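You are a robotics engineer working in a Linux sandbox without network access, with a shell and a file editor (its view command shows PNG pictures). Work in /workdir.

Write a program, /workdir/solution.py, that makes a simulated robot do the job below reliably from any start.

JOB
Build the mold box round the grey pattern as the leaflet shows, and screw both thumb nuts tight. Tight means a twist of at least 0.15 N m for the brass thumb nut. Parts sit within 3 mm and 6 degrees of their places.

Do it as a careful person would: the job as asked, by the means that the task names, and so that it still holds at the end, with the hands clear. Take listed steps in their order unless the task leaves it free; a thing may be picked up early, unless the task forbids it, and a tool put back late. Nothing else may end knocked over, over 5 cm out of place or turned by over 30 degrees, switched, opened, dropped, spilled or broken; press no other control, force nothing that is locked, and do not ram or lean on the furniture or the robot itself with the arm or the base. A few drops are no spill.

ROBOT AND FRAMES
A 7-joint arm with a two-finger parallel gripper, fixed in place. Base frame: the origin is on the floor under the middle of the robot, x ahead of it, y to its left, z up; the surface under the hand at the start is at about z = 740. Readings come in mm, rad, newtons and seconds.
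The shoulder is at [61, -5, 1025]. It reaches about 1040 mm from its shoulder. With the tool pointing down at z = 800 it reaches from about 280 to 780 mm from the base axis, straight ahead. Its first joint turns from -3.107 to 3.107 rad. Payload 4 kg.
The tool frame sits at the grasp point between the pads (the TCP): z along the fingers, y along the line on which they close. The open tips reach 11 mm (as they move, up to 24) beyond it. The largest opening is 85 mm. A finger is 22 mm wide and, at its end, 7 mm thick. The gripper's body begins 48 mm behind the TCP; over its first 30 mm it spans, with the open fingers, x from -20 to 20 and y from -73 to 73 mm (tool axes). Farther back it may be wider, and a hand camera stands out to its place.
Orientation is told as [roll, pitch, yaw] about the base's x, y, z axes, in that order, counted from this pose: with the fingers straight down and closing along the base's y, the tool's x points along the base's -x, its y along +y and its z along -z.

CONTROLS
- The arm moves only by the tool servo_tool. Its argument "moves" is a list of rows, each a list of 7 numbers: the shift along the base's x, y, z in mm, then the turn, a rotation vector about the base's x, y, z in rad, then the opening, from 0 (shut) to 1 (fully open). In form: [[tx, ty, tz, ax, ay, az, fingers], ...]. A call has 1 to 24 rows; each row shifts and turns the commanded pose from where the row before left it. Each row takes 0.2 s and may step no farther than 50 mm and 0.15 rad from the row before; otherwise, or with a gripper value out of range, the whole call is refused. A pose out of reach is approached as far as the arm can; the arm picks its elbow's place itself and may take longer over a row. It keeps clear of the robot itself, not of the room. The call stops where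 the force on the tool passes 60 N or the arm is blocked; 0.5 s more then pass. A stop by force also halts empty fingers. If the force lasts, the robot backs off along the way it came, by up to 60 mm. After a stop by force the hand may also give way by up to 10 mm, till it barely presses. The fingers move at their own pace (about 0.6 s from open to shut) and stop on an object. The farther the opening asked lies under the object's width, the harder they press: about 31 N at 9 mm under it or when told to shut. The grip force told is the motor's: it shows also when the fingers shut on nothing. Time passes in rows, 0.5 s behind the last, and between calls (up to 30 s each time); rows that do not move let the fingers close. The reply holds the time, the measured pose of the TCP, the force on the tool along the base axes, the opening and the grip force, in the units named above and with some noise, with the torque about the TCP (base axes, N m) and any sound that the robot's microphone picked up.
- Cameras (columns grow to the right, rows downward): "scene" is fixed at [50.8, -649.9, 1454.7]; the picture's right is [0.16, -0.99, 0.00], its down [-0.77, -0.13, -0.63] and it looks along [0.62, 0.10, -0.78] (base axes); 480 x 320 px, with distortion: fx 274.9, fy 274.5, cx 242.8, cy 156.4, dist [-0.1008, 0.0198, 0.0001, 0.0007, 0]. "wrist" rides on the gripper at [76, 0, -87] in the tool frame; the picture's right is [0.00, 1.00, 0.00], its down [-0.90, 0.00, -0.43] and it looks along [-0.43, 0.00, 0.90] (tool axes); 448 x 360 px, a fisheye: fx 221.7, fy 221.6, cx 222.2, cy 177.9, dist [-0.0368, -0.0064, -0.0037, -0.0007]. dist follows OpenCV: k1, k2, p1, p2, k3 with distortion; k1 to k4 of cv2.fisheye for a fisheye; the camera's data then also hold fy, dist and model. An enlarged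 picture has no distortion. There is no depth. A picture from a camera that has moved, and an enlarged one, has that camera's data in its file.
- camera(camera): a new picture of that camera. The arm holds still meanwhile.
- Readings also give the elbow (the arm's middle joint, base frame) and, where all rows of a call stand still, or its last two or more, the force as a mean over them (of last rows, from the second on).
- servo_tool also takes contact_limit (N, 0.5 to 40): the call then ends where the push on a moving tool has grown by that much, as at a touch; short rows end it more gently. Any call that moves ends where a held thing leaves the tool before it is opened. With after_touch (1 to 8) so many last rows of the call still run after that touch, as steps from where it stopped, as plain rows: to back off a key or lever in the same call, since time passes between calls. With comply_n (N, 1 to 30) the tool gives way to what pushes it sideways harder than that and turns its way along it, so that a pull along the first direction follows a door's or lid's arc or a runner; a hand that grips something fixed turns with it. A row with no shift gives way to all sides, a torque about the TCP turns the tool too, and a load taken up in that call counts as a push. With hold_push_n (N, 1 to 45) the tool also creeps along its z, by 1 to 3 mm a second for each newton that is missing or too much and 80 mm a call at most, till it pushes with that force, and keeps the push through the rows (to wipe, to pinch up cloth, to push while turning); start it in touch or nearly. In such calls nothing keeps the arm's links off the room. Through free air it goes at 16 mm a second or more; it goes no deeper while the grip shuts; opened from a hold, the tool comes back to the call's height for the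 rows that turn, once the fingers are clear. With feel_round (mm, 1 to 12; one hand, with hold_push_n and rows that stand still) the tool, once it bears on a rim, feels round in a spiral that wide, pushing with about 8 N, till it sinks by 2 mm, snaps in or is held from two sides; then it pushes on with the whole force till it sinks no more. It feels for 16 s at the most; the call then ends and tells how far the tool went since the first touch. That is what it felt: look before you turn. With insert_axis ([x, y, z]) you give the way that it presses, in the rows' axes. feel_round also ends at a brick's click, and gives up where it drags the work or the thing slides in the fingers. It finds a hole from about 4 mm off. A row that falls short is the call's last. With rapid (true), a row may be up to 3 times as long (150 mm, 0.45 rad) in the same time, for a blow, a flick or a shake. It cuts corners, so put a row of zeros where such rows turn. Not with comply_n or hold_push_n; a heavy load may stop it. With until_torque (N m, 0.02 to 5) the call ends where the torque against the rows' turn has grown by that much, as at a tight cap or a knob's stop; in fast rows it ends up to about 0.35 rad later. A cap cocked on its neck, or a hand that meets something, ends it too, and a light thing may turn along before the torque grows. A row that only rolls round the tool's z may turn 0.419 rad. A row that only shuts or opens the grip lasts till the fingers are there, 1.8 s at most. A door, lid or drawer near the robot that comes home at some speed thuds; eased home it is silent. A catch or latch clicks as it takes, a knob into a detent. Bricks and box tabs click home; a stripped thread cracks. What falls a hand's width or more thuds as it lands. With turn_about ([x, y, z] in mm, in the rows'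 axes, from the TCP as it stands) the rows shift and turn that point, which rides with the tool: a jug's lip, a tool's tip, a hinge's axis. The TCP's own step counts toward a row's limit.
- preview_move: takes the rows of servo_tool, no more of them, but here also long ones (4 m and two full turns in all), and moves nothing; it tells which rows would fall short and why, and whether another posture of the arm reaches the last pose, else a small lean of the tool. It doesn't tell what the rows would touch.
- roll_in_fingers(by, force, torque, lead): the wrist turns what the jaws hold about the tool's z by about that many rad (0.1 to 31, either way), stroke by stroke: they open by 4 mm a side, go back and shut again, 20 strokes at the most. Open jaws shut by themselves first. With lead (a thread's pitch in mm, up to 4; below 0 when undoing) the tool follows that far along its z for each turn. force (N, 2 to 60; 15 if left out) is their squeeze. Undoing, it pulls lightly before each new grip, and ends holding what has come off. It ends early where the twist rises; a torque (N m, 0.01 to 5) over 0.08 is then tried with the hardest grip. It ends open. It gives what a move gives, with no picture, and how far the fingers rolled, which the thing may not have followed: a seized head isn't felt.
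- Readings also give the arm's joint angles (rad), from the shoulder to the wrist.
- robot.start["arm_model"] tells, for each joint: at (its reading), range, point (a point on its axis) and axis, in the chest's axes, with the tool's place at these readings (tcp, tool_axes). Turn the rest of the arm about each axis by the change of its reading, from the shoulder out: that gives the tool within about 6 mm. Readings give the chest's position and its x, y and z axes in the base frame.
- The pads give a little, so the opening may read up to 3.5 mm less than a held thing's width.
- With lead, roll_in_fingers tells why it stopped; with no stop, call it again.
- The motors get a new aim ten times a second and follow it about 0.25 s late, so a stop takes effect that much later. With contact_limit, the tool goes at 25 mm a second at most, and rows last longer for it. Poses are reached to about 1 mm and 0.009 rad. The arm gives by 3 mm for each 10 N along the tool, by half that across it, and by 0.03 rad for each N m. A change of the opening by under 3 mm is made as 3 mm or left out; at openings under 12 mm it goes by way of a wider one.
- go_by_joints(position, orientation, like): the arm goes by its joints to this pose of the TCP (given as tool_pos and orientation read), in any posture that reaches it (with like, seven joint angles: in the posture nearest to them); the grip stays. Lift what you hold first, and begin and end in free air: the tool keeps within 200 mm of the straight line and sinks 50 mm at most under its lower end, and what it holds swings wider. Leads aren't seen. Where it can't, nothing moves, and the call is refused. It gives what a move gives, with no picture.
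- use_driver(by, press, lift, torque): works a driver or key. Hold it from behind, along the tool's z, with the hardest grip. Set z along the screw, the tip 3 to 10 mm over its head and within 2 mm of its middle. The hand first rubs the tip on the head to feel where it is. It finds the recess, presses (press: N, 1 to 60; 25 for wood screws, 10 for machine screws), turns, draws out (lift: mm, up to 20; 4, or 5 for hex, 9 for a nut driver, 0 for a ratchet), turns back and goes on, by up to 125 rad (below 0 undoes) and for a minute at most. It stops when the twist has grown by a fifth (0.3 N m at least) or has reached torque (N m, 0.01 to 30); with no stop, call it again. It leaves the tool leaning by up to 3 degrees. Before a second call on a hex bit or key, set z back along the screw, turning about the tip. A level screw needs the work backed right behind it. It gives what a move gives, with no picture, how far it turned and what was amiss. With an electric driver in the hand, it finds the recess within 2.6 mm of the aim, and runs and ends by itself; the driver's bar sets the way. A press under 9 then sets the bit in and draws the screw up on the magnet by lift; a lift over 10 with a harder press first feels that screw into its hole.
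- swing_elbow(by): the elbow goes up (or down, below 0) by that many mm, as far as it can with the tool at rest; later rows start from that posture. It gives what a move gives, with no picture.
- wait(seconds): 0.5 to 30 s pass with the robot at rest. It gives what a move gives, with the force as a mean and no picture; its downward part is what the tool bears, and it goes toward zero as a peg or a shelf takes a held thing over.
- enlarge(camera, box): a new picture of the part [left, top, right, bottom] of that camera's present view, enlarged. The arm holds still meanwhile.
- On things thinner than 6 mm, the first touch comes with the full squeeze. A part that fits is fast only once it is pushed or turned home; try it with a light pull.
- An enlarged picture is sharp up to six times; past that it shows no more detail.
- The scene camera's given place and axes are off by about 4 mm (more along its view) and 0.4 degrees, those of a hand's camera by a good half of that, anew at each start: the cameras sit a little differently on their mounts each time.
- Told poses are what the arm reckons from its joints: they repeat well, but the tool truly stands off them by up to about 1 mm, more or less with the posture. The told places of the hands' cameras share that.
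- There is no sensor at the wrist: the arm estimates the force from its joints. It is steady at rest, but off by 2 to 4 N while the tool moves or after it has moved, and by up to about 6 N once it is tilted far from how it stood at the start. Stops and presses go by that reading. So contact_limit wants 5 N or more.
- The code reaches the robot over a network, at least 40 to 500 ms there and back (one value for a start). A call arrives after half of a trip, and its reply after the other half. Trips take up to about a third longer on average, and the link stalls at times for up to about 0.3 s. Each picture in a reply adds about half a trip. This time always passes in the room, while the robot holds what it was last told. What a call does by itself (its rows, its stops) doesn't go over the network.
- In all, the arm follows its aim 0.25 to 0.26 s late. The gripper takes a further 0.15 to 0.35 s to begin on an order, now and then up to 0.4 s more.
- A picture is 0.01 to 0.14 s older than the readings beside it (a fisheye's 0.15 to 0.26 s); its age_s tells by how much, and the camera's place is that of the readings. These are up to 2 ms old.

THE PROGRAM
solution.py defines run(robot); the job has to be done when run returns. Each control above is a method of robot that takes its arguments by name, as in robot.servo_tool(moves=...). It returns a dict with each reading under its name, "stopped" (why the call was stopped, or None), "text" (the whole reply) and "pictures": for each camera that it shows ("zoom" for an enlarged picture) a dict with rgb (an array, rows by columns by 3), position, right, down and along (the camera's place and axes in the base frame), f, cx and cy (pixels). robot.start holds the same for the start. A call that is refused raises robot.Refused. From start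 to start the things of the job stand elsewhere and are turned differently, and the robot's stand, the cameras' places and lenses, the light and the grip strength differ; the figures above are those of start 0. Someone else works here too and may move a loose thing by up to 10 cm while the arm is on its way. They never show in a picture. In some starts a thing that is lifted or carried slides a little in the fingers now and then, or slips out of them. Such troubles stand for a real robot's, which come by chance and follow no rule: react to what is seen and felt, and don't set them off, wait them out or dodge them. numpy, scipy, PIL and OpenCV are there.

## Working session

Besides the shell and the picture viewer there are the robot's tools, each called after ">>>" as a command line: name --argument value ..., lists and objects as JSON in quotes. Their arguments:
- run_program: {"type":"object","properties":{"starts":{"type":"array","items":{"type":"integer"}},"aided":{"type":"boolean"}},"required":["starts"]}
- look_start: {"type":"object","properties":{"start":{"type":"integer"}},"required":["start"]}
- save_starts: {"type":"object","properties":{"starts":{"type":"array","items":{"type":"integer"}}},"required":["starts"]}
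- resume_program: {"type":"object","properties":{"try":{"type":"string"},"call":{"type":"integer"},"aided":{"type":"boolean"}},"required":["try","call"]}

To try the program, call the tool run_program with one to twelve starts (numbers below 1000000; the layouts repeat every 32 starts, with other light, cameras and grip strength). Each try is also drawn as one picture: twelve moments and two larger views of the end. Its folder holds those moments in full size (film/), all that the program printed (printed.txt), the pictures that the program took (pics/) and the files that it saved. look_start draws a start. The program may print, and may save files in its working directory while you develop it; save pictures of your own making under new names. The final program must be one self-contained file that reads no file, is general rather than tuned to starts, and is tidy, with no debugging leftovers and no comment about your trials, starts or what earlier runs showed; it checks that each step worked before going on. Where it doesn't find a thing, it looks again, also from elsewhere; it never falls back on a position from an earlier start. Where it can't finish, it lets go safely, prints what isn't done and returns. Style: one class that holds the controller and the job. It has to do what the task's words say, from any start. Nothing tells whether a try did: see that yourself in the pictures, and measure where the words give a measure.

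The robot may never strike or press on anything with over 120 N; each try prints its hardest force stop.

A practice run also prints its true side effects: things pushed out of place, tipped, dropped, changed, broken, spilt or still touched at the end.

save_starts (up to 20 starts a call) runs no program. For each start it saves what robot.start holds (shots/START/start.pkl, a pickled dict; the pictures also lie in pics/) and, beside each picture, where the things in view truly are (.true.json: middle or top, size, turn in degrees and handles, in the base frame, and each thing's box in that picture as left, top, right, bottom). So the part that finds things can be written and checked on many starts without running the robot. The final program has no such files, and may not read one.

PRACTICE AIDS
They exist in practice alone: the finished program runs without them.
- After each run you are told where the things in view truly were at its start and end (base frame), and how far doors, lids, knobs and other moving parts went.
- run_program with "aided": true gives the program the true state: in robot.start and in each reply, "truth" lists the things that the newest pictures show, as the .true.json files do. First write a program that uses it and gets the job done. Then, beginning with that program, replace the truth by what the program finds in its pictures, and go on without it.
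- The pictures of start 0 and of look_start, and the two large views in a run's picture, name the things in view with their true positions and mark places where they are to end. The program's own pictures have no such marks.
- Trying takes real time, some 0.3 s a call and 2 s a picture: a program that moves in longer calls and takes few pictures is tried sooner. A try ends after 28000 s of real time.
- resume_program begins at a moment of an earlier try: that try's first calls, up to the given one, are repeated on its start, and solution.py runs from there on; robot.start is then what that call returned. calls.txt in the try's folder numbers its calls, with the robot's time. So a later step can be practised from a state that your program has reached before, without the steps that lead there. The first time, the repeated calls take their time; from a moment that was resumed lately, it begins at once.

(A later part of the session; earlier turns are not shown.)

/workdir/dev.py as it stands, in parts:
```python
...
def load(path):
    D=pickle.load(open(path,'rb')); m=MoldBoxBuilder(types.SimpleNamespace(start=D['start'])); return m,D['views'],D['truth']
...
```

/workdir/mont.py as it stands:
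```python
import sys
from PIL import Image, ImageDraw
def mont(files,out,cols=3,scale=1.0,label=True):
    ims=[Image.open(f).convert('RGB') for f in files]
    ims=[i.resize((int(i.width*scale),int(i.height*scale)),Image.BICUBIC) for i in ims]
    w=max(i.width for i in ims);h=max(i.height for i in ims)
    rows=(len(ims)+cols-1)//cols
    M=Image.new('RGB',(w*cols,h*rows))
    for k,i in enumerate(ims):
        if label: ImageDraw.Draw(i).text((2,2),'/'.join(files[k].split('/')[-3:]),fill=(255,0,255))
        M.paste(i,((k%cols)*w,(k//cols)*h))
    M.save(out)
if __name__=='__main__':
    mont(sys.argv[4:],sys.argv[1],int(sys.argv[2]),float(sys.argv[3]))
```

>>> run_program --starts '[2001,2004,2007,2010,2014,2016,2019,2022,2025,2028,2030,2035]'

```text
start 2001: the program ran to its end; ended at 1063 s after 411 calls; force stops 0; side effects: none; picture: runs/035_start2001/film.png
truly, at the start (base frame, mm): grooved mold base middle [486.0, -501.0, 789.0], turned 117.0 degrees; grey hexagon pattern middle [567.0, -232.0, 757.0], turned -62.0 degrees; blue mold wall middle [635.0, -338.0, 771.0], turned -135.0 degrees; orange mold wall middle [409.0, -600.0, 771.0], turned -45.0 degrees; blue mold wall middle [681.0, -384.0, 771.0], turned -135.0 degrees; orange mold wall middle [365.0, -643.0, 771.0], turned -45.0 degrees; black clamp bar middle [627.0, -572.0, 754.0], turned -146.0 degrees; white pouring cone middle [360.0, -338.0, 758.0], turned 168.0 degrees; brass thumb nut middle [280.0, -628.0, 756.0], turned 48.0 degrees; brass thumb nut middle [331.0, -408.0, 747.0], turned -74.0 degrees; brown project board middle [522.0, -494.0, 750.0], turned -135.0 degrees; small red hexagon middle [773.0, -94.0, 748.0], turned -135.0 degrees; black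 packet middle [832.0, -162.0, 749.0], turned -132.0 degrees
truly, at the end (base frame, mm): grooved mold base middle [487.0, -501.0, 789.0], turned 118.0 degrees; grey hexagon pattern middle [487.0, -501.0, 769.0], turned -62.0 degrees; blue mold wall middle [521.0, -483.0, 783.0], turned 118.0 degrees; orange mold wall middle [506.0, -537.0, 783.0], turned 28.0 degrees; blue mold wall middle [453.0, -519.0, 783.0], turned 118.0 degrees; orange mold wall middle [468.0, -464.0, 783.0], turned 28.0 degrees; black clamp bar middle [487.0, -501.0, 810.0], turned 118.0 degrees; white pouring cone middle [487.0, -501.0, 821.0], turned -179.0 degrees; brass thumb nut middle [520.0, -564.0, 822.0], turned 46.0 degrees; brass thumb nut middle [453.0, -437.0, 822.0], turned -73.0 degrees; brown project board middle [522.0, -494.0, 750.0], turned -135.0 degrees; leaflet middle [701.0, -701.0, 873.0], turned -135.0 degrees
truly, parts that move: brown kit box inner wall turns from 90 (shut) to 0 (open) degrees: -0 at the start, -0 to -0 on the way, -0 at the end
The mold box is built and both nuts are tight.

start 2004: the program ran to its end; ended at 1102 s after 426 calls; force stops 0; side effects: none; picture: runs/035_start2004/film.png
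truly, at the start (base frame, mm): grooved mold base middle [465.0, -508.0, 789.0], turned -135.0 degrees; grey hexagon pattern middle [559.0, -332.0, 757.0], turned 143.0 degrees; blue mold wall middle [600.0, -373.0, 771.0], turned -135.0 degrees; orange mold wall middle [373.0, -635.0, 771.0], turned -45.0 degrees; blue mold wall middle [646.0, -419.0, 771.0], turned -135.0 degrees; orange mold wall middle [330.0, -679.0, 771.0], turned -45.0 degrees; black clamp bar middle [439.0, -736.0, 754.0], turned -111.0 degrees; white pouring cone middle [217.0, -609.0, 767.0], turned 116.0 degrees; brass thumb nut middle [320.0, -404.0, 747.0], turned -42.0 degrees; brass thumb nut middle [383.0, -416.0, 756.0], turned 66.0 degrees
truly, at the end (base frame, mm): grooved mold base middle [465.0, -508.0, 789.0], turned -135.0 degrees; grey hexagon pattern middle [465.0, -508.0, 769.0], turned 45.0 degrees; blue mold wall middle [492.0, -535.0, 783.0], turned 45.0 degrees; orange mold wall middle [436.0, -538.0, 783.0], turned -45.0 degrees; blue mold wall middle [439.0, -481.0, 783.0], turned 45.0 degrees; orange mold wall middle [494.0, -479.0, 783.0], turned -45.0 degrees; black clamp bar middle [466.0, -508.0, 810.0], turned -135.0 degrees; white pouring cone middle [466.0, -508.0, 821.0], turned 132.0 degrees; brass thumb nut middle [414.0, -559.0, 822.0], turned -41.0 degrees; brass thumb nut middle [516.0, -457.0, 822.0], turned 70.0 degrees; brown project board middle [487.0, -529.0, 750.0], turned -135.0 degrees; leaflet middle [680.0, -721.0, 873.0], turned -135.0 degrees
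truly, parts that move: brown kit box inner wall turns from 90 (shut) to 0 (open) degrees: -0 at the start, -0 to -0 on the way, -0 at the end
While trying to put in blue wall 2: the blue wall slipped out of the fingers.
The mold box is built and both nuts are tight.

start 2007: the program ran to its end; ended at 1059 s after 398 calls; force stops 0; side effects: none; picture: runs/035_start2007/film.png
truly, at the start (base frame, mm): grooved mold base middle [501.0, -402.0, 789.0], turned -135.0 degrees; grey hexagon pattern middle [535.0, -196.0, 757.0], turned -68.0 degrees; blue mold wall middle [635.0, -267.0, 771.0], turned -135.0 degrees; orange mold wall middle [409.0, -529.0, 771.0], turned -45.0 degrees; blue mold wall middle [681.0, -313.0, 771.0], turned -135.0 degrees; orange mold wall middle [365.0, -573.0, 771.0], turned -45.0 degrees; black clamp bar middle [668.0, -450.0, 754.0], turned 64.0 degrees; white pouring cone middle [256.0, -446.0, 758.0], turned -74.0 degrees; brass thumb nut middle [298.0, -325.0, 747.0], turned -142.0 degrees; brass thumb nut middle [364.0, -214.0, 747.0], turned 7.0 degrees
truly, at the end (base frame, mm): grooved mold base middle [501.0, -402.0, 789.0], turned -135.0 degrees; grey hexagon pattern middle [501.0, -402.0, 769.0], turned -135.0 degrees; blue mold wall middle [474.0, -375.0, 783.0], turned -135.0 degrees; orange mold wall middle [472.0, -431.0, 783.0], turned -45.0 degrees; blue mold wall middle [528.0, -429.0, 783.0], turned -135.0 degrees; orange mold wall middle [530.0, -372.0, 783.0], turned -45.0 degrees; black clamp bar middle [502.0, -402.0, 810.0], turned 45.0 degrees; white pouring cone middle [501.0, -401.0, 821.0], turned -75.0 degrees; brass thumb nut middle [552.0, -351.0, 822.0], turned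 -128.0 degrees; brass thumb nut middle [450.0, -453.0, 822.0], turned -39.0 degrees; brown project board middle [522.0, -423.0, 750.0], turned -135.0 degrees; leaflet middle [707.0, -625.0, 873.0], turned -135.0 degrees
truly, parts that move: brown kit box inner wall turns from 90 (shut) to 0 (open) degrees: -0 at the start, -0 to -0 on the way, -0 at the end
The mold box is built and both nuts are tight.

start 2010: the program ran to its end; ended at 1107 s after 420 calls; force stops 0; side effects: none; picture: runs/035_start2010/film.png
truly, at the start (base frame, mm): grooved mold base middle [683.0, 44.0, 789.0], turned -95.0 degrees; grey hexagon pattern middle [568.0, 207.0, 757.0], turned -123.0 degrees; blue mold wall middle [638.0, 210.0, 771.0], turned -90.0 degrees; orange mold wall middle [663.0, -135.0, 771.0], turned 0.0 degrees; blue mold wall middle [703.0, 210.0, 771.0], turned -90.0 degrees; orange mold wall middle [663.0, -197.0, 771.0], turned 0.0 degrees; black clamp bar middle [794.0, -32.0, 754.0], turned -89.0 degrees; white pouring cone middle [509.0, 51.0, 767.0], turned -16.0 degrees; brass thumb nut middle [542.0, -5.0, 756.0], turned -67.0 degrees; brass thumb nut middle [397.0, -34.0, 747.0], turned -112.0 degrees
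truly, at the end (base frame, mm): grooved mold base middle [680.0, 46.0, 789.0], turned -95.0 degrees; grey hexagon pattern middle [681.0, 46.0, 769.0], turned -96.0 degrees; blue mold wall middle [643.0, 50.0, 783.0], turned -95.0 degrees; orange mold wall middle [677.0, 5.0, 783.0], turned -5.0 degrees; blue mold wall middle [718.0, 43.0, 783.0], turned -95.0 degrees; orange mold wall middle [684.0, 87.0, 783.0], turned -5.0 degrees; black clamp bar middle [681.0, 47.0, 810.0], turned 84.0 degrees; white pouring cone middle [680.0, 46.0, 821.0], turned -45.0 degrees; brass thumb nut middle [687.0, 118.0, 822.0], turned -63.0 degrees; brass thumb nut middle [674.0, -25.0, 822.0], turned -114.0 degrees; brown project board middle [668.0, 20.0, 750.0], turned -90.0 degrees; leaflet middle [942.0, 42.0, 873.0], turned -89.0 degrees
truly, parts that move: brown kit box inner wall turns from 90 (shut) to 0 (open) degrees: -0 at the start, -0 to -0 on the way, -0 at the end
While trying to put in bar 1: the bar slipped out of the fingers.
The mold box is built and both nuts are tight.

start 2014: the program ran to its end; ended at 963 s after 369 calls; force stops 0; side effects: none; picture: runs/035_start2014/film.png
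truly, at the start (base frame, mm): grooved mold base middle [70.0, -638.0, 789.0], turned -180.0 degrees; grey hexagon pattern middle [284.0, -506.0, 757.0], turned 99.0 degrees; blue mold wall middle [260.0, -638.0, 771.0], turned -180.0 degrees; orange mold wall middle [-85.0, -663.0, 771.0], turned -90.0 degrees; blue mold wall middle [260.0, -703.0, 771.0], turned -180.0 degrees; orange mold wall middle [-147.0, -663.0, 771.0], turned -90.0 degrees; black clamp bar middle [27.0, -742.0, 754.0], turned -170.0 degrees; white pouring cone middle [-123.0, -444.0, 758.0], turned -98.0 degrees; brass thumb nut middle [203.0, -507.0, 756.0], turned -107.0 degrees; brass thumb nut middle [12.0, -485.0, 747.0], turned 157.0 degrees
truly, at the end (base frame, mm): grooved mold base middle [70.0, -638.0, 789.0], turned 180.0 degrees; grey hexagon pattern middle [70.0, -638.0, 769.0], turned 0.0 degrees; blue mold wall middle [71.0, -600.0, 783.0], turned 180.0 degrees; orange mold wall middle [29.0, -638.0, 783.0], turned -90.0 degrees; blue mold wall middle [70.0, -676.0, 783.0], turned 180.0 degrees; orange mold wall middle [111.0, -639.0, 783.0], turned -90.0 degrees; black clamp bar middle [71.0, -638.0, 810.0], turned 180.0 degrees; white pouring cone middle [71.0, -638.0, 821.0], turned -85.0 degrees; brass thumb nut middle [-2.0, -638.0, 822.0], turned -151.0 degrees; brass thumb nut middle [142.0, -638.0, 822.0], turned 158.0 degrees; brown project board middle [70.0, -668.0, 750.0], turned 180.0 degrees; leaflet middle [93.0, -946.0, 873.0], turned 179.0 degrees
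truly, parts that move: brown kit box inner wall turns from 90 (shut) to 0 (open) degrees: -0 at the start, -0 to -0 on the way, -0 at the end; brown kit box left front ear turns from 90 (shut) to 0 (open) degrees: -0 at the start, -0 to -0 on the way, -0 at the end
The mold box is built and both nuts are tight.

start 2016: the program ran to its end; ended at 1413 s after 511 calls; force stops 0; side effects: none; picture: runs/035_start2016/film.png
truly, at the start (base frame, mm): grooved mold base middle [465.0, -508.0, 789.0], turned -135.0 degrees; grey hexagon pattern middle [397.0, -379.0, 757.0], turned 124.0 degrees; blue mold wall middle [600.0, -373.0, 771.0], turned -135.0 degrees; orange mold wall middle [373.0, -635.0, 771.0], turned -45.0 degrees; blue mold wall middle [646.0, -419.0, 771.0], turned -135.0 degrees; orange mold wall middle [330.0, -679.0, 771.0], turned -45.0 degrees; black clamp bar middle [518.0, -605.0, 754.0], turned -135.0 degrees; white pouring cone middle [468.0, -354.0, 767.0], turned -112.0 degrees; brass thumb nut middle [403.0, -260.0, 747.0], turned -98.0 degrees; brass thumb nut middle [309.0, -441.0, 747.0], turned 58.0 degrees; small red hexagon middle [738.0, -129.0, 748.0], turned -135.0 degrees
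truly, at the end (base frame, mm): grooved mold base middle [465.0, -507.0, 789.0], turned -135.0 degrees; grey hexagon pattern middle [465.0, -508.0, 769.0], turned 45.0 degrees; blue mold wall middle [492.0, -534.0, 783.0], turned 45.0 degrees; orange mold wall middle [437.0, -537.0, 783.0], turned -45.0 degrees; blue mold wall middle [438.0, -481.0, 783.0], turned 45.0 degrees; orange mold wall middle [495.0, -479.0, 783.0], turned -45.0 degrees; black clamp bar middle [465.0, -507.0, 810.0], turned -135.0 degrees; white pouring cone middle [465.0, -507.0, 821.0], turned -97.0 degrees; brass thumb nut middle [516.0, -457.0, 822.0], turned 6.0 degrees; brass thumb nut middle [414.0, -558.0, 822.0], turned -2.0 degrees; brown project board middle [486.0, -529.0, 750.0], turned -135.0 degrees; leaflet middle [679.0, -721.0, 873.0], turned -135.0 degrees
truly, parts that move: brown kit box inner wall turns from 90 (shut) to 0 (open) degrees: -0 at the start, -0 to -0 on the way, -0 at the end
While trying to put in nut 1: the nut slipped out of the fingers.
While trying to put in nut 1: the nut slipped out of the fingers.
The mold box is built and both nuts are tight.

start 2019: the program ran to its end; ended at 1254 s after 422 calls; force stops 0; side effects: none; picture: runs/035_start2019/film.png
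truly, at the start (base frame, mm): grooved mold base middle [20.0, -638.0, 789.0], turned -180.0 degrees; grey hexagon pattern middle [-79.0, -420.0, 748.0], turned -38.0 degrees; blue mold wall middle [210.0, -638.0, 771.0], turned -180.0 degrees; orange mold wall middle [-135.0, -663.0, 771.0], turned -90.0 degrees; blue mold wall middle [210.0, -703.0, 771.0], turned -180.0 degrees; orange mold wall middle [-197.0, -663.0, 771.0], turned -90.0 degrees; black clamp bar middle [61.0, -796.0, 754.0], turned -175.0 degrees; white pouring cone middle [-16.0, -529.0, 767.0], turned 50.0 degrees; brass thumb nut middle [265.0, -552.0, 756.0], turned 74.0 degrees; brass thumb nut middle [177.0, -504.0, 756.0], turned 6.0 degrees
truly, at the end (base frame, mm): grooved mold base middle [20.0, -638.0, 789.0], turned -180.0 degrees; grey hexagon pattern middle [21.0, -639.0, 769.0], turned 0.0 degrees; blue mold wall middle [20.0, -600.0, 783.0], turned 0.0 degrees; orange mold wall middle [61.0, -638.0, 783.0], turned -90.0 degrees; blue mold wall middle [20.0, -676.0, 783.0], turned 0.0 degrees; orange mold wall middle [-21.0, -639.0, 783.0], turned -90.0 degrees; black clamp bar middle [20.0, -639.0, 810.0], turned 0.0 degrees; white pouring cone middle [21.0, -638.0, 821.0], turned 64.0 degrees; brass thumb nut middle [-52.0, -638.0, 822.0], turned 45.0 degrees; brass thumb nut middle [92.0, -638.0, 822.0], turned -5.0 degrees; brown project board middle [20.0, -668.0, 750.0], turned -180.0 degrees; leaflet middle [-3.0, -944.0, 873.0], turned -179.0 degrees
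truly, parts that move: brown kit box inner wall turns from 90 (shut) to 0 (open) degrees: -0 at the start, -0 to -0 on the way, -0 at the end; brown kit box left front ear turns from 90 (shut) to 0 (open) degrees: -0 at the start, -0 to -0 on the way, -0 at the end; brown kit box front wall turns from 90 (shut) to 0 (open) degrees: -0 at the start, -0 to -0 on the way, -0 at the end
While trying to put in pattern 1: the pattern is no longer where it was.
The mold box is built and both nuts are tight.

start 2022: the program ran to its end; ended at 1152 s after 461 calls; force stops 0; side effects: none; picture: runs/035_start2022/film.png
truly, at the start (base frame, mm): grooved mold base middle [70.0, -638.0, 789.0], turned -180.0 degrees; grey hexagon pattern middle [144.0, -426.0, 748.0], turned -45.0 degrees; blue mold wall middle [260.0, -638.0, 771.0], turned -180.0 degrees; orange mold wall middle [-85.0, -663.0, 771.0], turned -90.0 degrees; blue mold wall middle [260.0, -703.0, 771.0], turned -180.0 degrees; orange mold wall middle [-147.0, -663.0, 771.0], turned -90.0 degrees; black clamp bar middle [25.0, -791.0, 754.0], turned 1.0 degrees; white pouring cone middle [-53.0, -461.0, 758.0], turned 61.0 degrees; brass thumb nut middle [322.0, -571.0, 756.0], turned 90.0 degrees; brass thumb nut middle [-108.0, -544.0, 756.0], turned -167.0 degrees; brown project board middle [70.0, -668.0, 750.0], turned -180.0 degrees
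truly, at the end (base frame, mm): grooved mold base middle [70.0, -638.0, 789.0], turned -180.0 degrees; grey hexagon pattern middle [70.0, -639.0, 769.0], turned 0.0 degrees; blue mold wall middle [69.0, -601.0, 783.0], turned -180.0 degrees; orange mold wall middle [111.0, -639.0, 783.0], turned -90.0 degrees; blue mold wall middle [70.0, -677.0, 783.0], turned -180.0 degrees; orange mold wall middle [29.0, -639.0, 783.0], turned -90.0 degrees; black clamp bar middle [69.0, -639.0, 810.0], turned -180.0 degrees; white pouring cone middle [69.0, -639.0, 821.0], turned 60.0 degrees; brass thumb nut middle [-2.0, -638.0, 822.0], turned 31.0 degrees; brass thumb nut middle [142.0, -638.0, 822.0], turned 131.0 degrees; brown project board middle [70.0, -668.0, 750.0], turned 180.0 degrees; leaflet middle [70.0, -940.0, 873.0], turned -180.0 degrees
truly, parts that move: brown kit box inner wall turns from 90 (shut) to 0 (open) degrees: -0 at the start, -0 to -0 on the way, -0 at the end; brown kit box wall top turns from 90 (shut) to 0 (open) degrees: -0 at the start, -0 to -0 on the way, -0 at the end; brown kit box left front ear turns from 90 (shut) to 0 (open) degrees: -0 at the start, -0 to -0 on the way, -0 at the end
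While trying to put in nut 1: the fingers met something on their way to the nut.
While trying to put in nut 1: the fingers met something on their way to the nut.
While trying to put in nut 1: the fingers met something on their way to the nut.
While trying to put in nut 1: the fingers met something on their way to the nut.
While trying to put in nut 1: the fingers met something on their way to the nut.
The mold box is built and both nuts are tight.

start 2025: the program ran to its end; ended at 1051 s after 390 calls; force stops 0; side effects: none; picture: runs/035_start2025/film.png
truly, at the start (base frame, mm): grooved mold base middle [465.0, -437.0, 789.0], turned -135.0 degrees; grey hexagon pattern middle [610.0, -216.0, 757.0], turned 33.0 degrees; blue mold wall middle [600.0, -303.0, 771.0], turned -135.0 degrees; orange mold wall middle [373.0, -564.0, 771.0], turned -45.0 degrees; blue mold wall middle [646.0, -349.0, 771.0], turned -135.0 degrees; orange mold wall middle [330.0, -608.0, 771.0], turned -45.0 degrees; black clamp bar middle [550.0, -522.0, 754.0], turned -135.0 degrees; white pouring cone middle [265.0, -434.0, 758.0], turned 146.0 degrees; brass thumb nut middle [293.0, -327.0, 747.0], turned -131.0 degrees; brass thumb nut middle [221.0, -502.0, 756.0], turned -140.0 degrees; brown project board middle [486.0, -458.0, 750.0], turned -135.0 degrees
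truly, at the end (base frame, mm): grooved mold base middle [465.0, -436.0, 789.0], turned -134.0 degrees; grey hexagon pattern middle [465.0, -436.0, 769.0], turned 46.0 degrees; blue mold wall middle [437.0, -410.0, 783.0], turned 46.0 degrees; orange mold wall middle [437.0, -466.0, 783.0], turned -44.0 degrees; blue mold wall middle [492.0, -462.0, 783.0], turned 46.0 degrees; orange mold wall middle [493.0, -406.0, 783.0], turned -44.0 degrees; black clamp bar middle [465.0, -436.0, 810.0], turned -134.0 degrees; white pouring cone middle [465.0, -435.0, 821.0], turned 145.0 degrees; brass thumb nut middle [415.0, -488.0, 822.0], turned -126.0 degrees; brass thumb nut middle [514.0, -384.0, 822.0], turned -106.0 degrees; brown project board middle [486.0, -458.0, 750.0], turned -135.0 degrees; leaflet middle [672.0, -666.0, 873.0], turned -135.0 degrees
truly, parts that move: brown kit box inner wall turns from 90 (shut) to 0 (open) degrees: -0 at the start, -0 to -0 on the way, -0 at the end
While trying to put in nut 2: the nut is no longer where it was.
The mold box is built and both nuts are tight.

start 2028: the program ran to its end; ended at 1009 s after 381 calls; force stops 0; side effects: none; picture: runs/035_start2028/film.png
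truly, at the start (base frame, mm): grooved mold base middle [638.0, 120.0, 789.0], turned -90.0 degrees; grey hexagon pattern middle [441.0, 43.0, 748.0], turned -44.0 degrees; blue mold wall middle [638.0, 310.0, 771.0], turned -90.0 degrees; orange mold wall middle [663.0, -35.0, 771.0], turned 0.0 degrees; blue mold wall middle [703.0, 310.0, 771.0], turned -90.0 degrees; orange mold wall middle [663.0, -97.0, 771.0], turned 0.0 degrees; black clamp bar middle [792.0, 149.0, 754.0], turned 96.0 degrees; white pouring cone middle [531.0, 25.0, 767.0], turned -52.0 degrees; brass thumb nut middle [549.0, -70.0, 756.0], turned -21.0 degrees; brass thumb nut middle [451.0, -95.0, 747.0], turned -2.0 degrees; brown project board middle [668.0, 120.0, 750.0], turned -90.0 degrees
truly, at the end (base frame, mm): grooved mold base middle [638.0, 120.0, 789.0], turned -90.0 degrees; grey hexagon pattern middle [638.0, 120.0, 769.0], turned -89.0 degrees; blue mold wall middle [676.0, 120.0, 783.0], turned -90.0 degrees; orange mold wall middle [638.0, 79.0, 783.0], turned 0.0 degrees; blue mold wall middle [600.0, 120.0, 783.0], turned -90.0 degrees; orange mold wall middle [638.0, 161.0, 783.0], turned 0.0 degrees; black clamp bar middle [638.0, 120.0, 810.0], turned 90.0 degrees; white pouring cone middle [638.0, 120.0, 821.0], turned -21.0 degrees; brass thumb nut middle [638.0, 192.0, 822.0], turned -74.0 degrees; brass thumb nut middle [638.0, 48.0, 822.0], turned -13.0 degrees; brown project board middle [668.0, 120.0, 750.0], turned -90.0 degrees; leaflet middle [940.0, 120.0, 873.0], turned -90.0 degrees
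The mold box is built and both nuts are tight.

start 2030: the program ran to its end; ended at 1292 s after 505 calls; force stops 0; side effects: none; picture: runs/035_start2030/film.png
truly, at the start (base frame, mm): grooved mold base middle [501.0, -472.0, 789.0], turned -135.0 degrees; grey hexagon pattern middle [283.0, -386.0, 748.0], turned -19.0 degrees; blue mold wall middle [635.0, -338.0, 771.0], turned -135.0 degrees; orange mold wall middle [409.0, -600.0, 771.0], turned -45.0 degrees; blue mold wall middle [681.0, -384.0, 771.0], turned -135.0 degrees; orange mold wall middle [365.0, -643.0, 771.0], turned -45.0 degrees; black clamp bar middle [491.0, -670.0, 754.0], turned -149.0 degrees; white pouring cone middle [240.0, -447.0, 758.0], turned 48.0 degrees; brass thumb nut middle [582.0, -267.0, 756.0], turned -98.0 degrees; brass thumb nut middle [514.0, -319.0, 756.0], turned -117.0 degrees; brown project board middle [522.0, -494.0, 750.0], turned -135.0 degrees
truly, at the end (base frame, mm): grooved mold base middle [501.0, -472.0, 789.0], turned -135.0 degrees; grey hexagon pattern middle [501.0, -473.0, 769.0], turned 45.0 degrees; blue mold wall middle [528.0, -499.0, 783.0], turned 45.0 degrees; orange mold wall middle [472.0, -502.0, 783.0], turned -45.0 degrees; blue mold wall middle [474.0, -446.0, 783.0], turned 45.0 degrees; orange mold wall middle [530.0, -444.0, 783.0], turned -45.0 degrees; black clamp bar middle [501.0, -473.0, 810.0], turned -135.0 degrees; white pouring cone middle [502.0, -473.0, 821.0], turned 49.0 degrees; brass thumb nut middle [552.0, -422.0, 822.0], turned -106.0 degrees; brass thumb nut middle [450.0, -523.0, 822.0], turned -153.0 degrees; brown project board middle [522.0, -494.0, 750.0], turned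 -135.0 degrees; leaflet middle [726.0, -685.0, 873.0], turned -137.0 degrees
truly, parts that move: brown kit box inner wall turns from 90 (shut) to 0 (open) degrees: -0 at the start, -0 to -0 on the way, -0 at the end; brown kit box front wall turns from 90 (shut) to 0 (open) degrees: -0 at the start, -0 to -0 on the way, -0 at the end; brown kit box left front ear turns from 90 (shut) to 0 (open) degrees: -0 at the start, -0 to -0 on the way, -0 at the end
While trying to put in pattern 1: the pattern is no longer where it was.
While trying to put in blue wall 2: the blue wall slipped out of the fingers.
The mold box is built and both nuts are tight.

start 2035: the program ran to its end; ended at 1244 s after 399 calls; force stops 0; side effects: none; picture: runs/035_start2035/film.png
truly, at the start (base frame, mm): grooved mold base middle [70.0, -638.0, 789.0], turned -180.0 degrees; grey hexagon pattern middle [258.0, -553.0, 757.0], turned 44.0 degrees; blue mold wall middle [260.0, -638.0, 771.0], turned -180.0 degrees; orange mold wall middle [-85.0, -663.0, 771.0], turned -90.0 degrees; blue mold wall middle [260.0, -703.0, 771.0], turned -180.0 degrees; orange mold wall middle [-147.0, -663.0, 771.0], turned -90.0 degrees; black clamp bar middle [124.0, -773.0, 754.0], turned -161.0 degrees; white pouring cone middle [-57.0, -518.0, 767.0], turned -167.0 degrees; brass thumb nut middle [10.0, -426.0, 747.0], turned -9.0 degrees; brass thumb nut middle [135.0, -450.0, 747.0], turned -164.0 degrees; brown project board middle [70.0, -668.0, 750.0], turned -180.0 degrees
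truly, at the end (base frame, mm): grooved mold base middle [70.0, -638.0, 789.0], turned 180.0 degrees; grey hexagon pattern middle [70.0, -638.0, 769.0], turned 0.0 degrees; blue mold wall middle [70.0, -600.0, 783.0], turned 180.0 degrees; orange mold wall middle [29.0, -638.0, 783.0], turned -90.0 degrees; blue mold wall middle [70.0, -676.0, 783.0], turned 180.0 degrees; orange mold wall middle [111.0, -638.0, 783.0], turned -90.0 degrees; black clamp bar middle [71.0, -638.0, 810.0], turned 180.0 degrees; white pouring cone middle [70.0, -637.0, 821.0], turned -163.0 degrees; brass thumb nut middle [142.0, -638.0, 822.0], turned -24.0 degrees; brass thumb nut middle [-2.0, -638.0, 822.0], turned 154.0 degrees; brown project board middle [70.0, -668.0, 750.0], turned -180.0 degrees; leaflet middle [70.0, -940.0, 873.0], turned -180.0 degrees
truly, parts that move: brown kit box inner wall turns from 90 (shut) to 0 (open) degrees: -0 at the start, -0 to -0 on the way, -0 at the end; brown kit box wall top turns from 90 (shut) to 0 (open) degrees: -0 at the start, -0 to -0 on the way, -0 at the end
The mold box is built and both nuts are tight.
```

```bash
cd /workdir; cat parts_v9/*.py | cmp - solution.py && echo "solution is v9"; cmp runs/035_start2022/solution.py solution.py && echo "same as tried"; awk '$2>430 && $2<640' runs/035_start2022/calls.txt | grep -n enlarge | tr '\n' ';' | cut -c1-1500
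```

```text
solution is v9
same as tried
2:232 430.8 s enlarge;10:240 447.2 s enlarge;11:241 450.0 s enlarge;14:244 453.8 s enlarge;15:245 456.6 s enlarge;28:258 474.1 s enlarge;29:259 474.3 s enlarge;31:261 478.3 s enlarge;33:263 481.8 s enlarge;35:265 486.0 s enlarge;37:267 491.0 s enlarge;44:274 503.5 s enlarge;45:275 505.6 s enlarge;48:278 508.9 s enlarge;49:279 511.1 s enlarge;59:289 521.8 s enlarge;65:295 534.3 s enlarge;66:296 534.5 s enlarge;68:298 538.6 s enlarge;70:300 541.3 s enlarge;72:302 545.7 s enlarge;74:304 548.5 s enlarge;80:310 557.4 s enlarge;82:312 561.9 s enlarge;84:314 567.6 s enlarge;90:320 576.5 s enlarge;92:322 580.9 s enlarge;94:324 585.2 s enlarge;100:330 594.2 s enlarge;102:332 598.8 s enlarge;104:334 603.5 s enlarge;110:340 612.3 s enlarge;112:342 616.7 s enlarge;114:344 619.4 s enlarge;120:350 628.4 s enlarge;122:352 632.8 s enlarge;124:354 635.7 s enlarge;
```

View /workdir/runs/035_start2022/film.png

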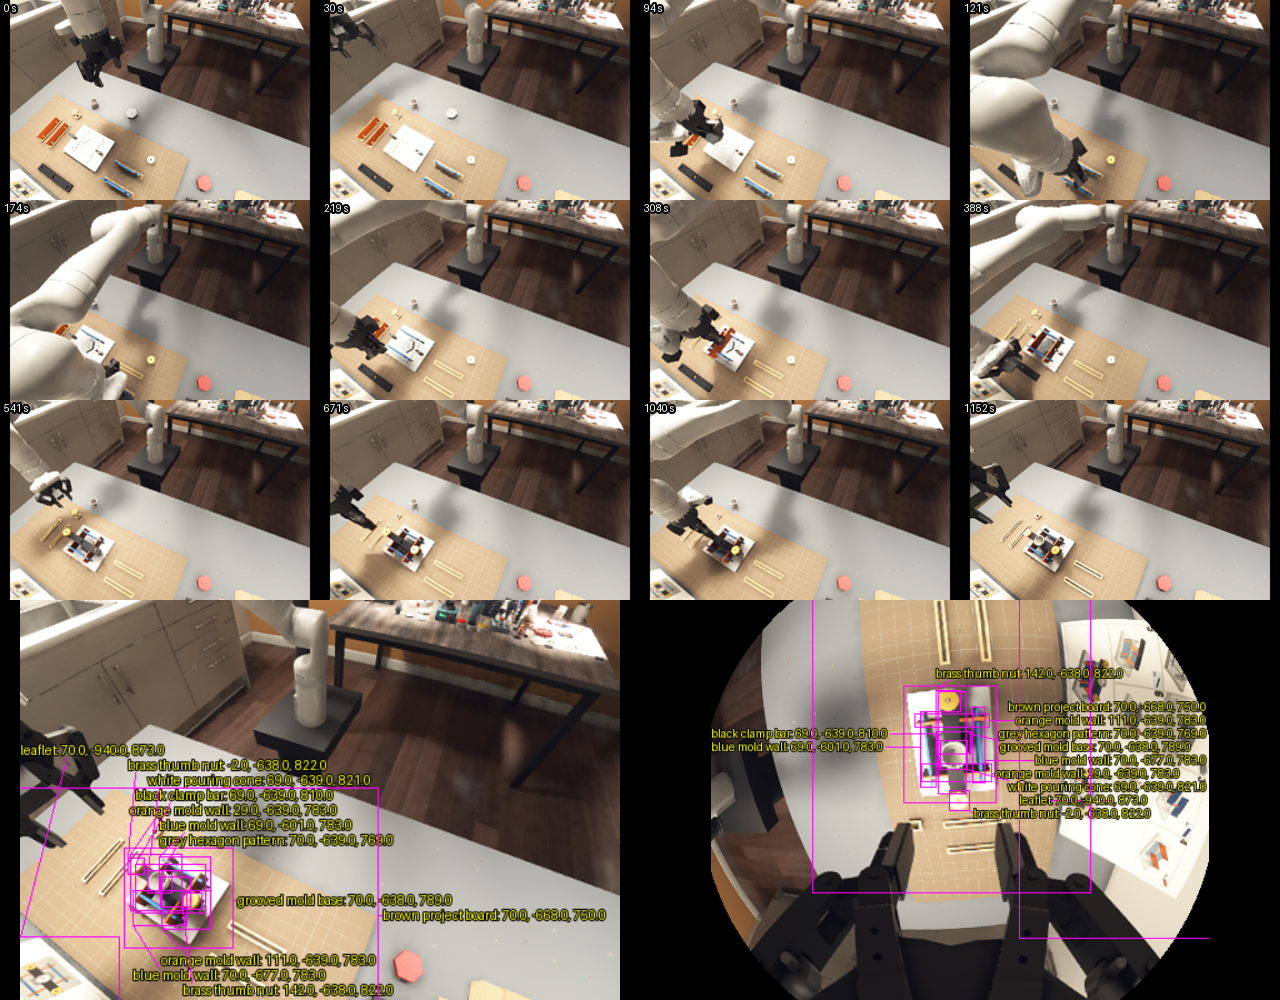

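```bash
cd /workdir; python mont.py /tmp/a.png 4 0.65 runs/035_start2022/pics/3{02,04,10,20,30,40,50,54}_zoom.png; python - <<'E'
import json,numpy as np
for n in (310,320,330,340,350,360):
    try:
        j=json.load(open(f'runs/035_start2022/pics/{n}_zoom.json')); print(n,j['position'],np.round(j['right'],2))
    except Exception as e: print(n,e)
E
sed -n 303,362p runs/035_start2022/calls.txt | awk '{printf "%s:%s%s ",$1,$2,substr($4,1,1)}'
```

```text
310 [Errno 2] No such file or directory: 'runs/035_start2022/pics/310_zoom.json'
320 [Errno 2] No such file or directory: 'runs/035_start2022/pics/320_zoom.json'
330 [Errno 2] No such file or directory: 'runs/035_start2022/pics/330_zoom.json'
340 [-21.7, -560.6, 956.9] [-0.21 -0.98  0.  ]
350 [-95.1, -632.6, 957.7] [-0.99 -0.16  0.  ]
360 [Errno 2] No such file or directory: 'runs/035_start2022/pics/360_zoom.json'
303:548.4s 304:548.5e 305:549.5s 306:552.7s 307:554.2s 308:555.4s 309:557.3s 310:557.4e 311:561.8s 312:561.9e 313:567.4s 314:567.6e 315:568.6s 316:571.6s 317:573.0s 318:574.5s 319:576.4s 320:576.5e 321:580.7s 322:580.9e 323:585.0s 324:585.2e 325:586.1s 326:589.3s 327:590.7s 328:592.0s 329:594.0s 330:594.2e 331:598.5s 332:598.8e 333:603.4s 334:603.5e 335:604.6s 336:607.6s 337:609.1s 338:610.3s 339:612.2s 340:612.3e 341:616.5s 342:616.7e 343:619.2s 344:619.4e 345:620.4s 346:623.5s 347:624.9s 348:626.2s 349:628.2s 350:628.4e 351:632.7s 352:632.8e 353:635.6s 354:635.7e 355:636.7s 356:639.7s 357:641.2s 358:642.2s 359:643.7s 360:647.3s 361:647.5e 362:649.6e Traceback (most recent call last):
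  File "/workdir/mont.py", line 14, in <module>
    mont(sys.argv[4:],sys.argv[1],int(sys.argv[2]),float(sys.argv[3]))
    ~~~~^^^^^^^^^^^^^^^^^^^^^^^^^^^^^^^^^^^^^^^^^^^^^^^^^^^^^^^^^^^^^^
  File "/workdir/mont.py", line 4, in mont
    ims=[Image.open(f).convert('RGB') for f in files]
         ~~~~~~~~~~^^^
    fp = builtins.open(filename, "rb")
FileNotFoundError: [Errno 2] No such file or directory: 'runs/035_start2022/pics/302_zoom.png'
```

View /tmp/a.png

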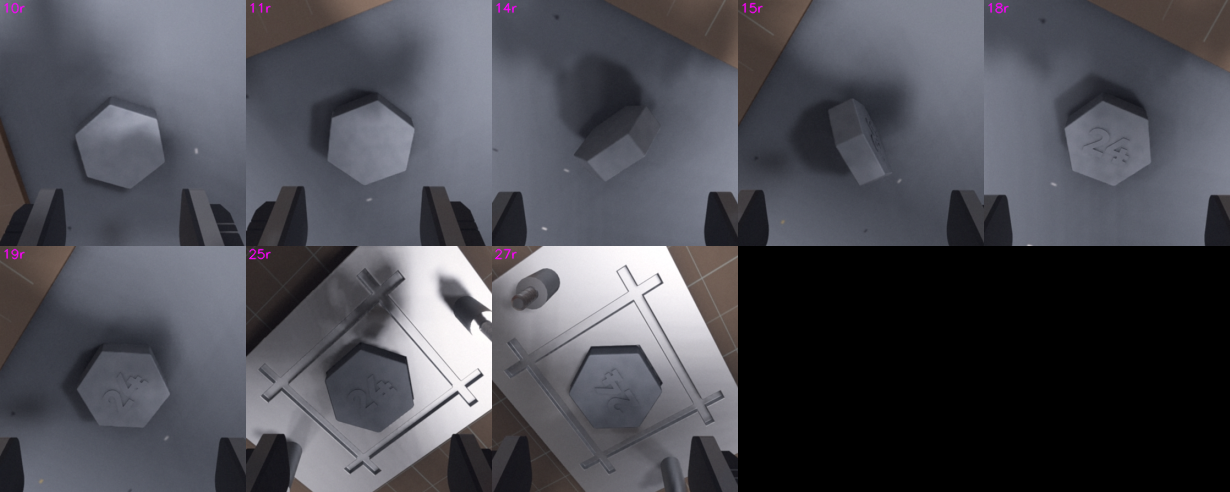

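```bash
cd /workdir; ls runs/035_start2022/pics/*zoom.png | sed 's/.*\///;s/_zoom.png//' | tr '\n' ' '; python mont.py /tmp/c.png 4 0.65 $(ls runs/035_start2022/pics/3[3-6]?_zoom.png | head -8)
```

```text
004 007 009 012 014 021 023 025 028 030 033 036 038 041 050 051 055 056 067 068 070 073 075 078 086 087 091 092 100 101 104 106 108 111 119 120 123 124 139 140 142 145 146 148 150 153 155 163 164 167 168 184 185 187 189 192 194 202 203 206 207 222 223 226 228 229 231 233 235 243 245 247 256 263 265 267 276 277 280 281 295 296 298 300 303 305 312 313 316 317 328 334 335 337 340 342 344 350 352 354 361 363 365 371 373 376 382 384 386 392 394 397 404 405 408 409 423 424 426 428 429 431 433 452 453 455 457 471 472 475 477 479 481 488 489 492 493 506 507 509 
```

View /tmp/c.png

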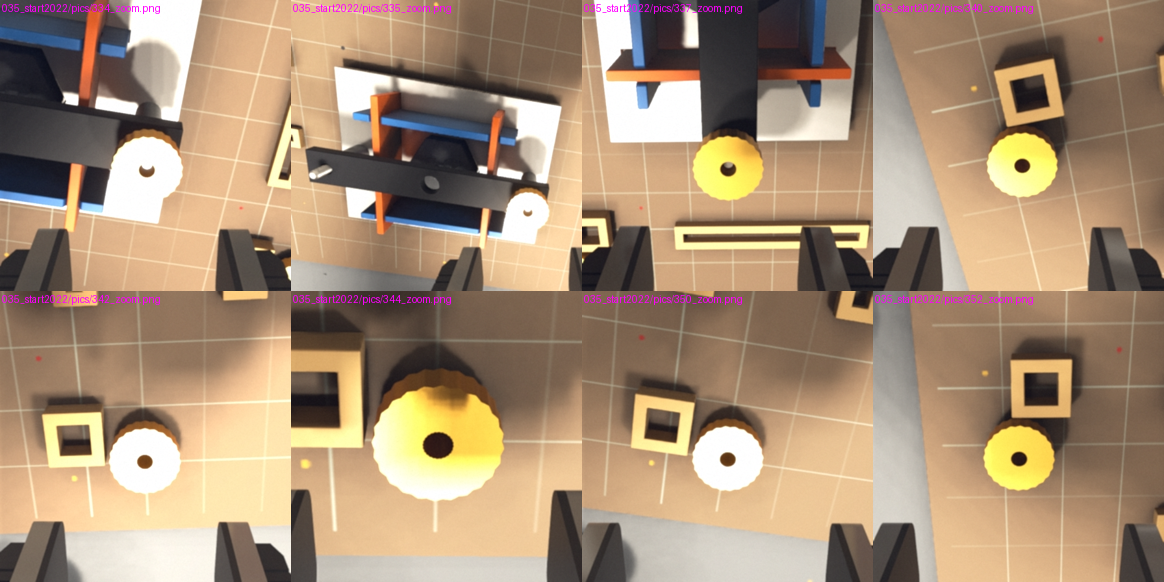

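```bash
cd /workdir; cat > /tmp/m.py <<'E'
import numpy as np
# base; pattern; blue, orange, blue, orange; bar; cone; nut; nut  (x, y, turn) as told at the end of run 035
D={2001:"487 -501 118;487 -501 -62;521 -483 118;506 -537 28;453 -519 118;468 -464 28;487 -501 118;487 -501 0;520 -564 0;453 -437 0",
2004:"465 -508 -135;465 -508 45;492 -535 45;436 -538 -45;439 -481 45;494 -479 -45;466 -508 -135;466 -508 0;414 -559 0;516 -457 0",
2007:"501 -402 -135;501 -402 -135;474 -375 -135;472 -431 -45;528 -429 -135;530 -372 -45;502 -402 45;501 -401 0;552 -351 0;450 -453 0",
2010:"680 46 -95;681 46 -96;643 50 -95;677 5 -5;718 43 -95;684 87 -5;681 47 84;680 46 0;687 118 0;674 -25 0",
2014:"70 -638 180;70 -638 0;71 -600 180;29 -638 -90;70 -676 180;111 -639 -90;71 -638 180;71 -638 0;-2 -638 0;142 -638 0",
2016:"465 -507 -135;465 -508 45;492 -534 45;437 -537 -45;438 -481 45;495 -479 -45;465 -507 -135;465 -507 0;516 -457 0;414 -558 0",
2019:"20 -638 -180;21 -639 0;20 -600 0;61 -638 -90;20 -676 0;-21 -639 -90;20 -639 0;21 -638 0;-52 -638 0;92 -638 0",
2022:"70 -638 -180;70 -639 0;69 -601 -180;111 -639 -90;70 -677 -180;29 -639 -90;69 -639 -180;69 -639 0;-2 -638 0;142 -638 0",
2025:"465 -436 -134;465 -436 46;437 -410 46;437 -466 -44;492 -462 46;493 -406 -44;465 -436 -134;465 -435 0;415 -488 0;514 -384 0",
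2028:"638 120 -90;638 120 -89;676 120 -90;638 79 0;600 120 -90;638 161 0;638 120 90;638 120 0;638 192 0;638 48 0",
2030:"501 -472 -135;501 -473 45;528 -499 45;472 -502 -45;474 -446 45;530 -444 -45;501 -473 -135;502 -473 0;552 -422 0;450 -523 0",
2035:"70 -638 180;70 -638 0;70 -600 180;29 -638 -90;70 -676 180;111 -638 -90;71 -638 180;70 -637 0;142 -638 0;-2 -638 0"}
S=[(0,0,0),(0,38,0),(41,0,90),(0,38,0),(41,0,90),(0,0,0),(0,0,None),(72,0,None),(72,0,None)]
for s,t in D.items():
    b,*P=[np.array(x.split(),float) for x in t.split(';')]; a=np.radians(b[2]); R=np.array([[np.cos(a),np.sin(a)],[-np.sin(a),np.cos(a)]])
    print(s,'worst offset %.1f mm'%max(np.linalg.norm(abs(R@(p-b)[:2])-q[:2]) for p,q in zip(P,S)),'worst turn %.0f deg'%max(abs((p[2]-b[2]-q[2]+90)%180-90) for p,q in zip(P,S) if q[2] is not None))
E
python /tmp/m.py; python mont.py /tmp/d.png 6 0.5 $(for d in runs/035_*; do ls $d/pics/*zoom.png | sort -V | tail -2 | head -1; done); cat runs/035_*/printed.txt | sort | uniq -c; cmp solution.py runs/035_start2035/solution.py && echo final
```

```text
2001 worst offset 1.0 mm worst turn 0 deg
2004 worst offset 1.0 mm worst turn 0 deg
2007 worst offset 1.0 mm worst turn 0 deg
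2010 worst offset 1.4 mm worst turn 1 deg
2014 worst offset 1.0 mm worst turn 0 deg
2016 worst offset 1.4 mm worst turn 0 deg
2019 worst offset 1.4 mm worst turn 0 deg
2022 worst offset 1.4 mm worst turn 0 deg
2025 worst offset 1.0 mm worst turn 0 deg
2028 worst offset 0.0 mm worst turn 1 deg
2030 worst offset 1.4 mm worst turn 0 deg
2035 worst offset 1.0 mm worst turn 0 deg
     12 The mold box is built and both nuts are tight.
      1 While trying to put in bar 1: the bar slipped out of the fingers.
      2 While trying to put in blue wall 2: the blue wall slipped out of the fingers.
      5 While trying to put in nut 1: the fingers met something on their way to the nut.
      2 While trying to put in nut 1: the nut slipped out of the fingers.
      1 While trying to put in nut 2: the nut is no longer where it was.
      2 While trying to put in pattern 1: the pattern is no longer where it was.
final
```

View /tmp/d.png

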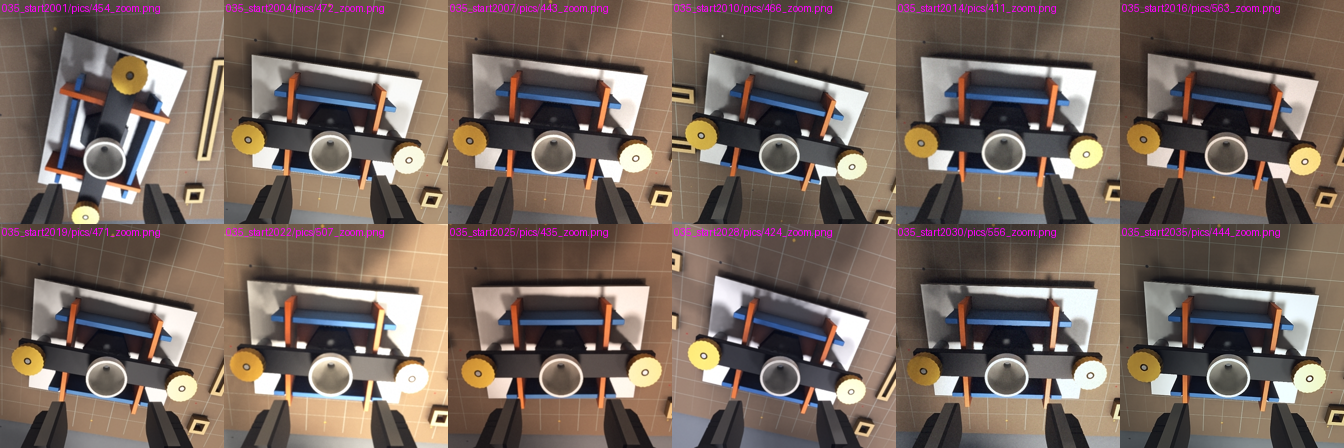

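```bash
cd /workdir && cmp solution.py mold.py && echo same_as_mold; ls -d */035* 035* 2>/dev/null | head; for f in $(find . -path '*035*' -name 'solution.py' | head -3); do cmp solution.py $f && echo "same as $f"; done; python3 -m py_compile solution.py && echo compiles; wc -l solution.py; grep -nE "open\(|truth|pickle|imwrite|imread|np\.load|np\.save" solution.py | head; grep -nE "^class |^def " solution.py
```

```text
same_as_mold
runs/035_start2001
runs/035_start2004
runs/035_start2007
runs/035_start2010
runs/035_start2014
runs/035_start2016
runs/035_start2019
runs/035_start2022
runs/035_start2025
runs/035_start2028
same as ./runs/035_start2019/solution.py
same as ./runs/035_start2022/solution.py
same as ./runs/035_start2028/solution.py
compiles
1700 solution.py
64:class MoldBoxBuilder:
1699:def run(robot):
```

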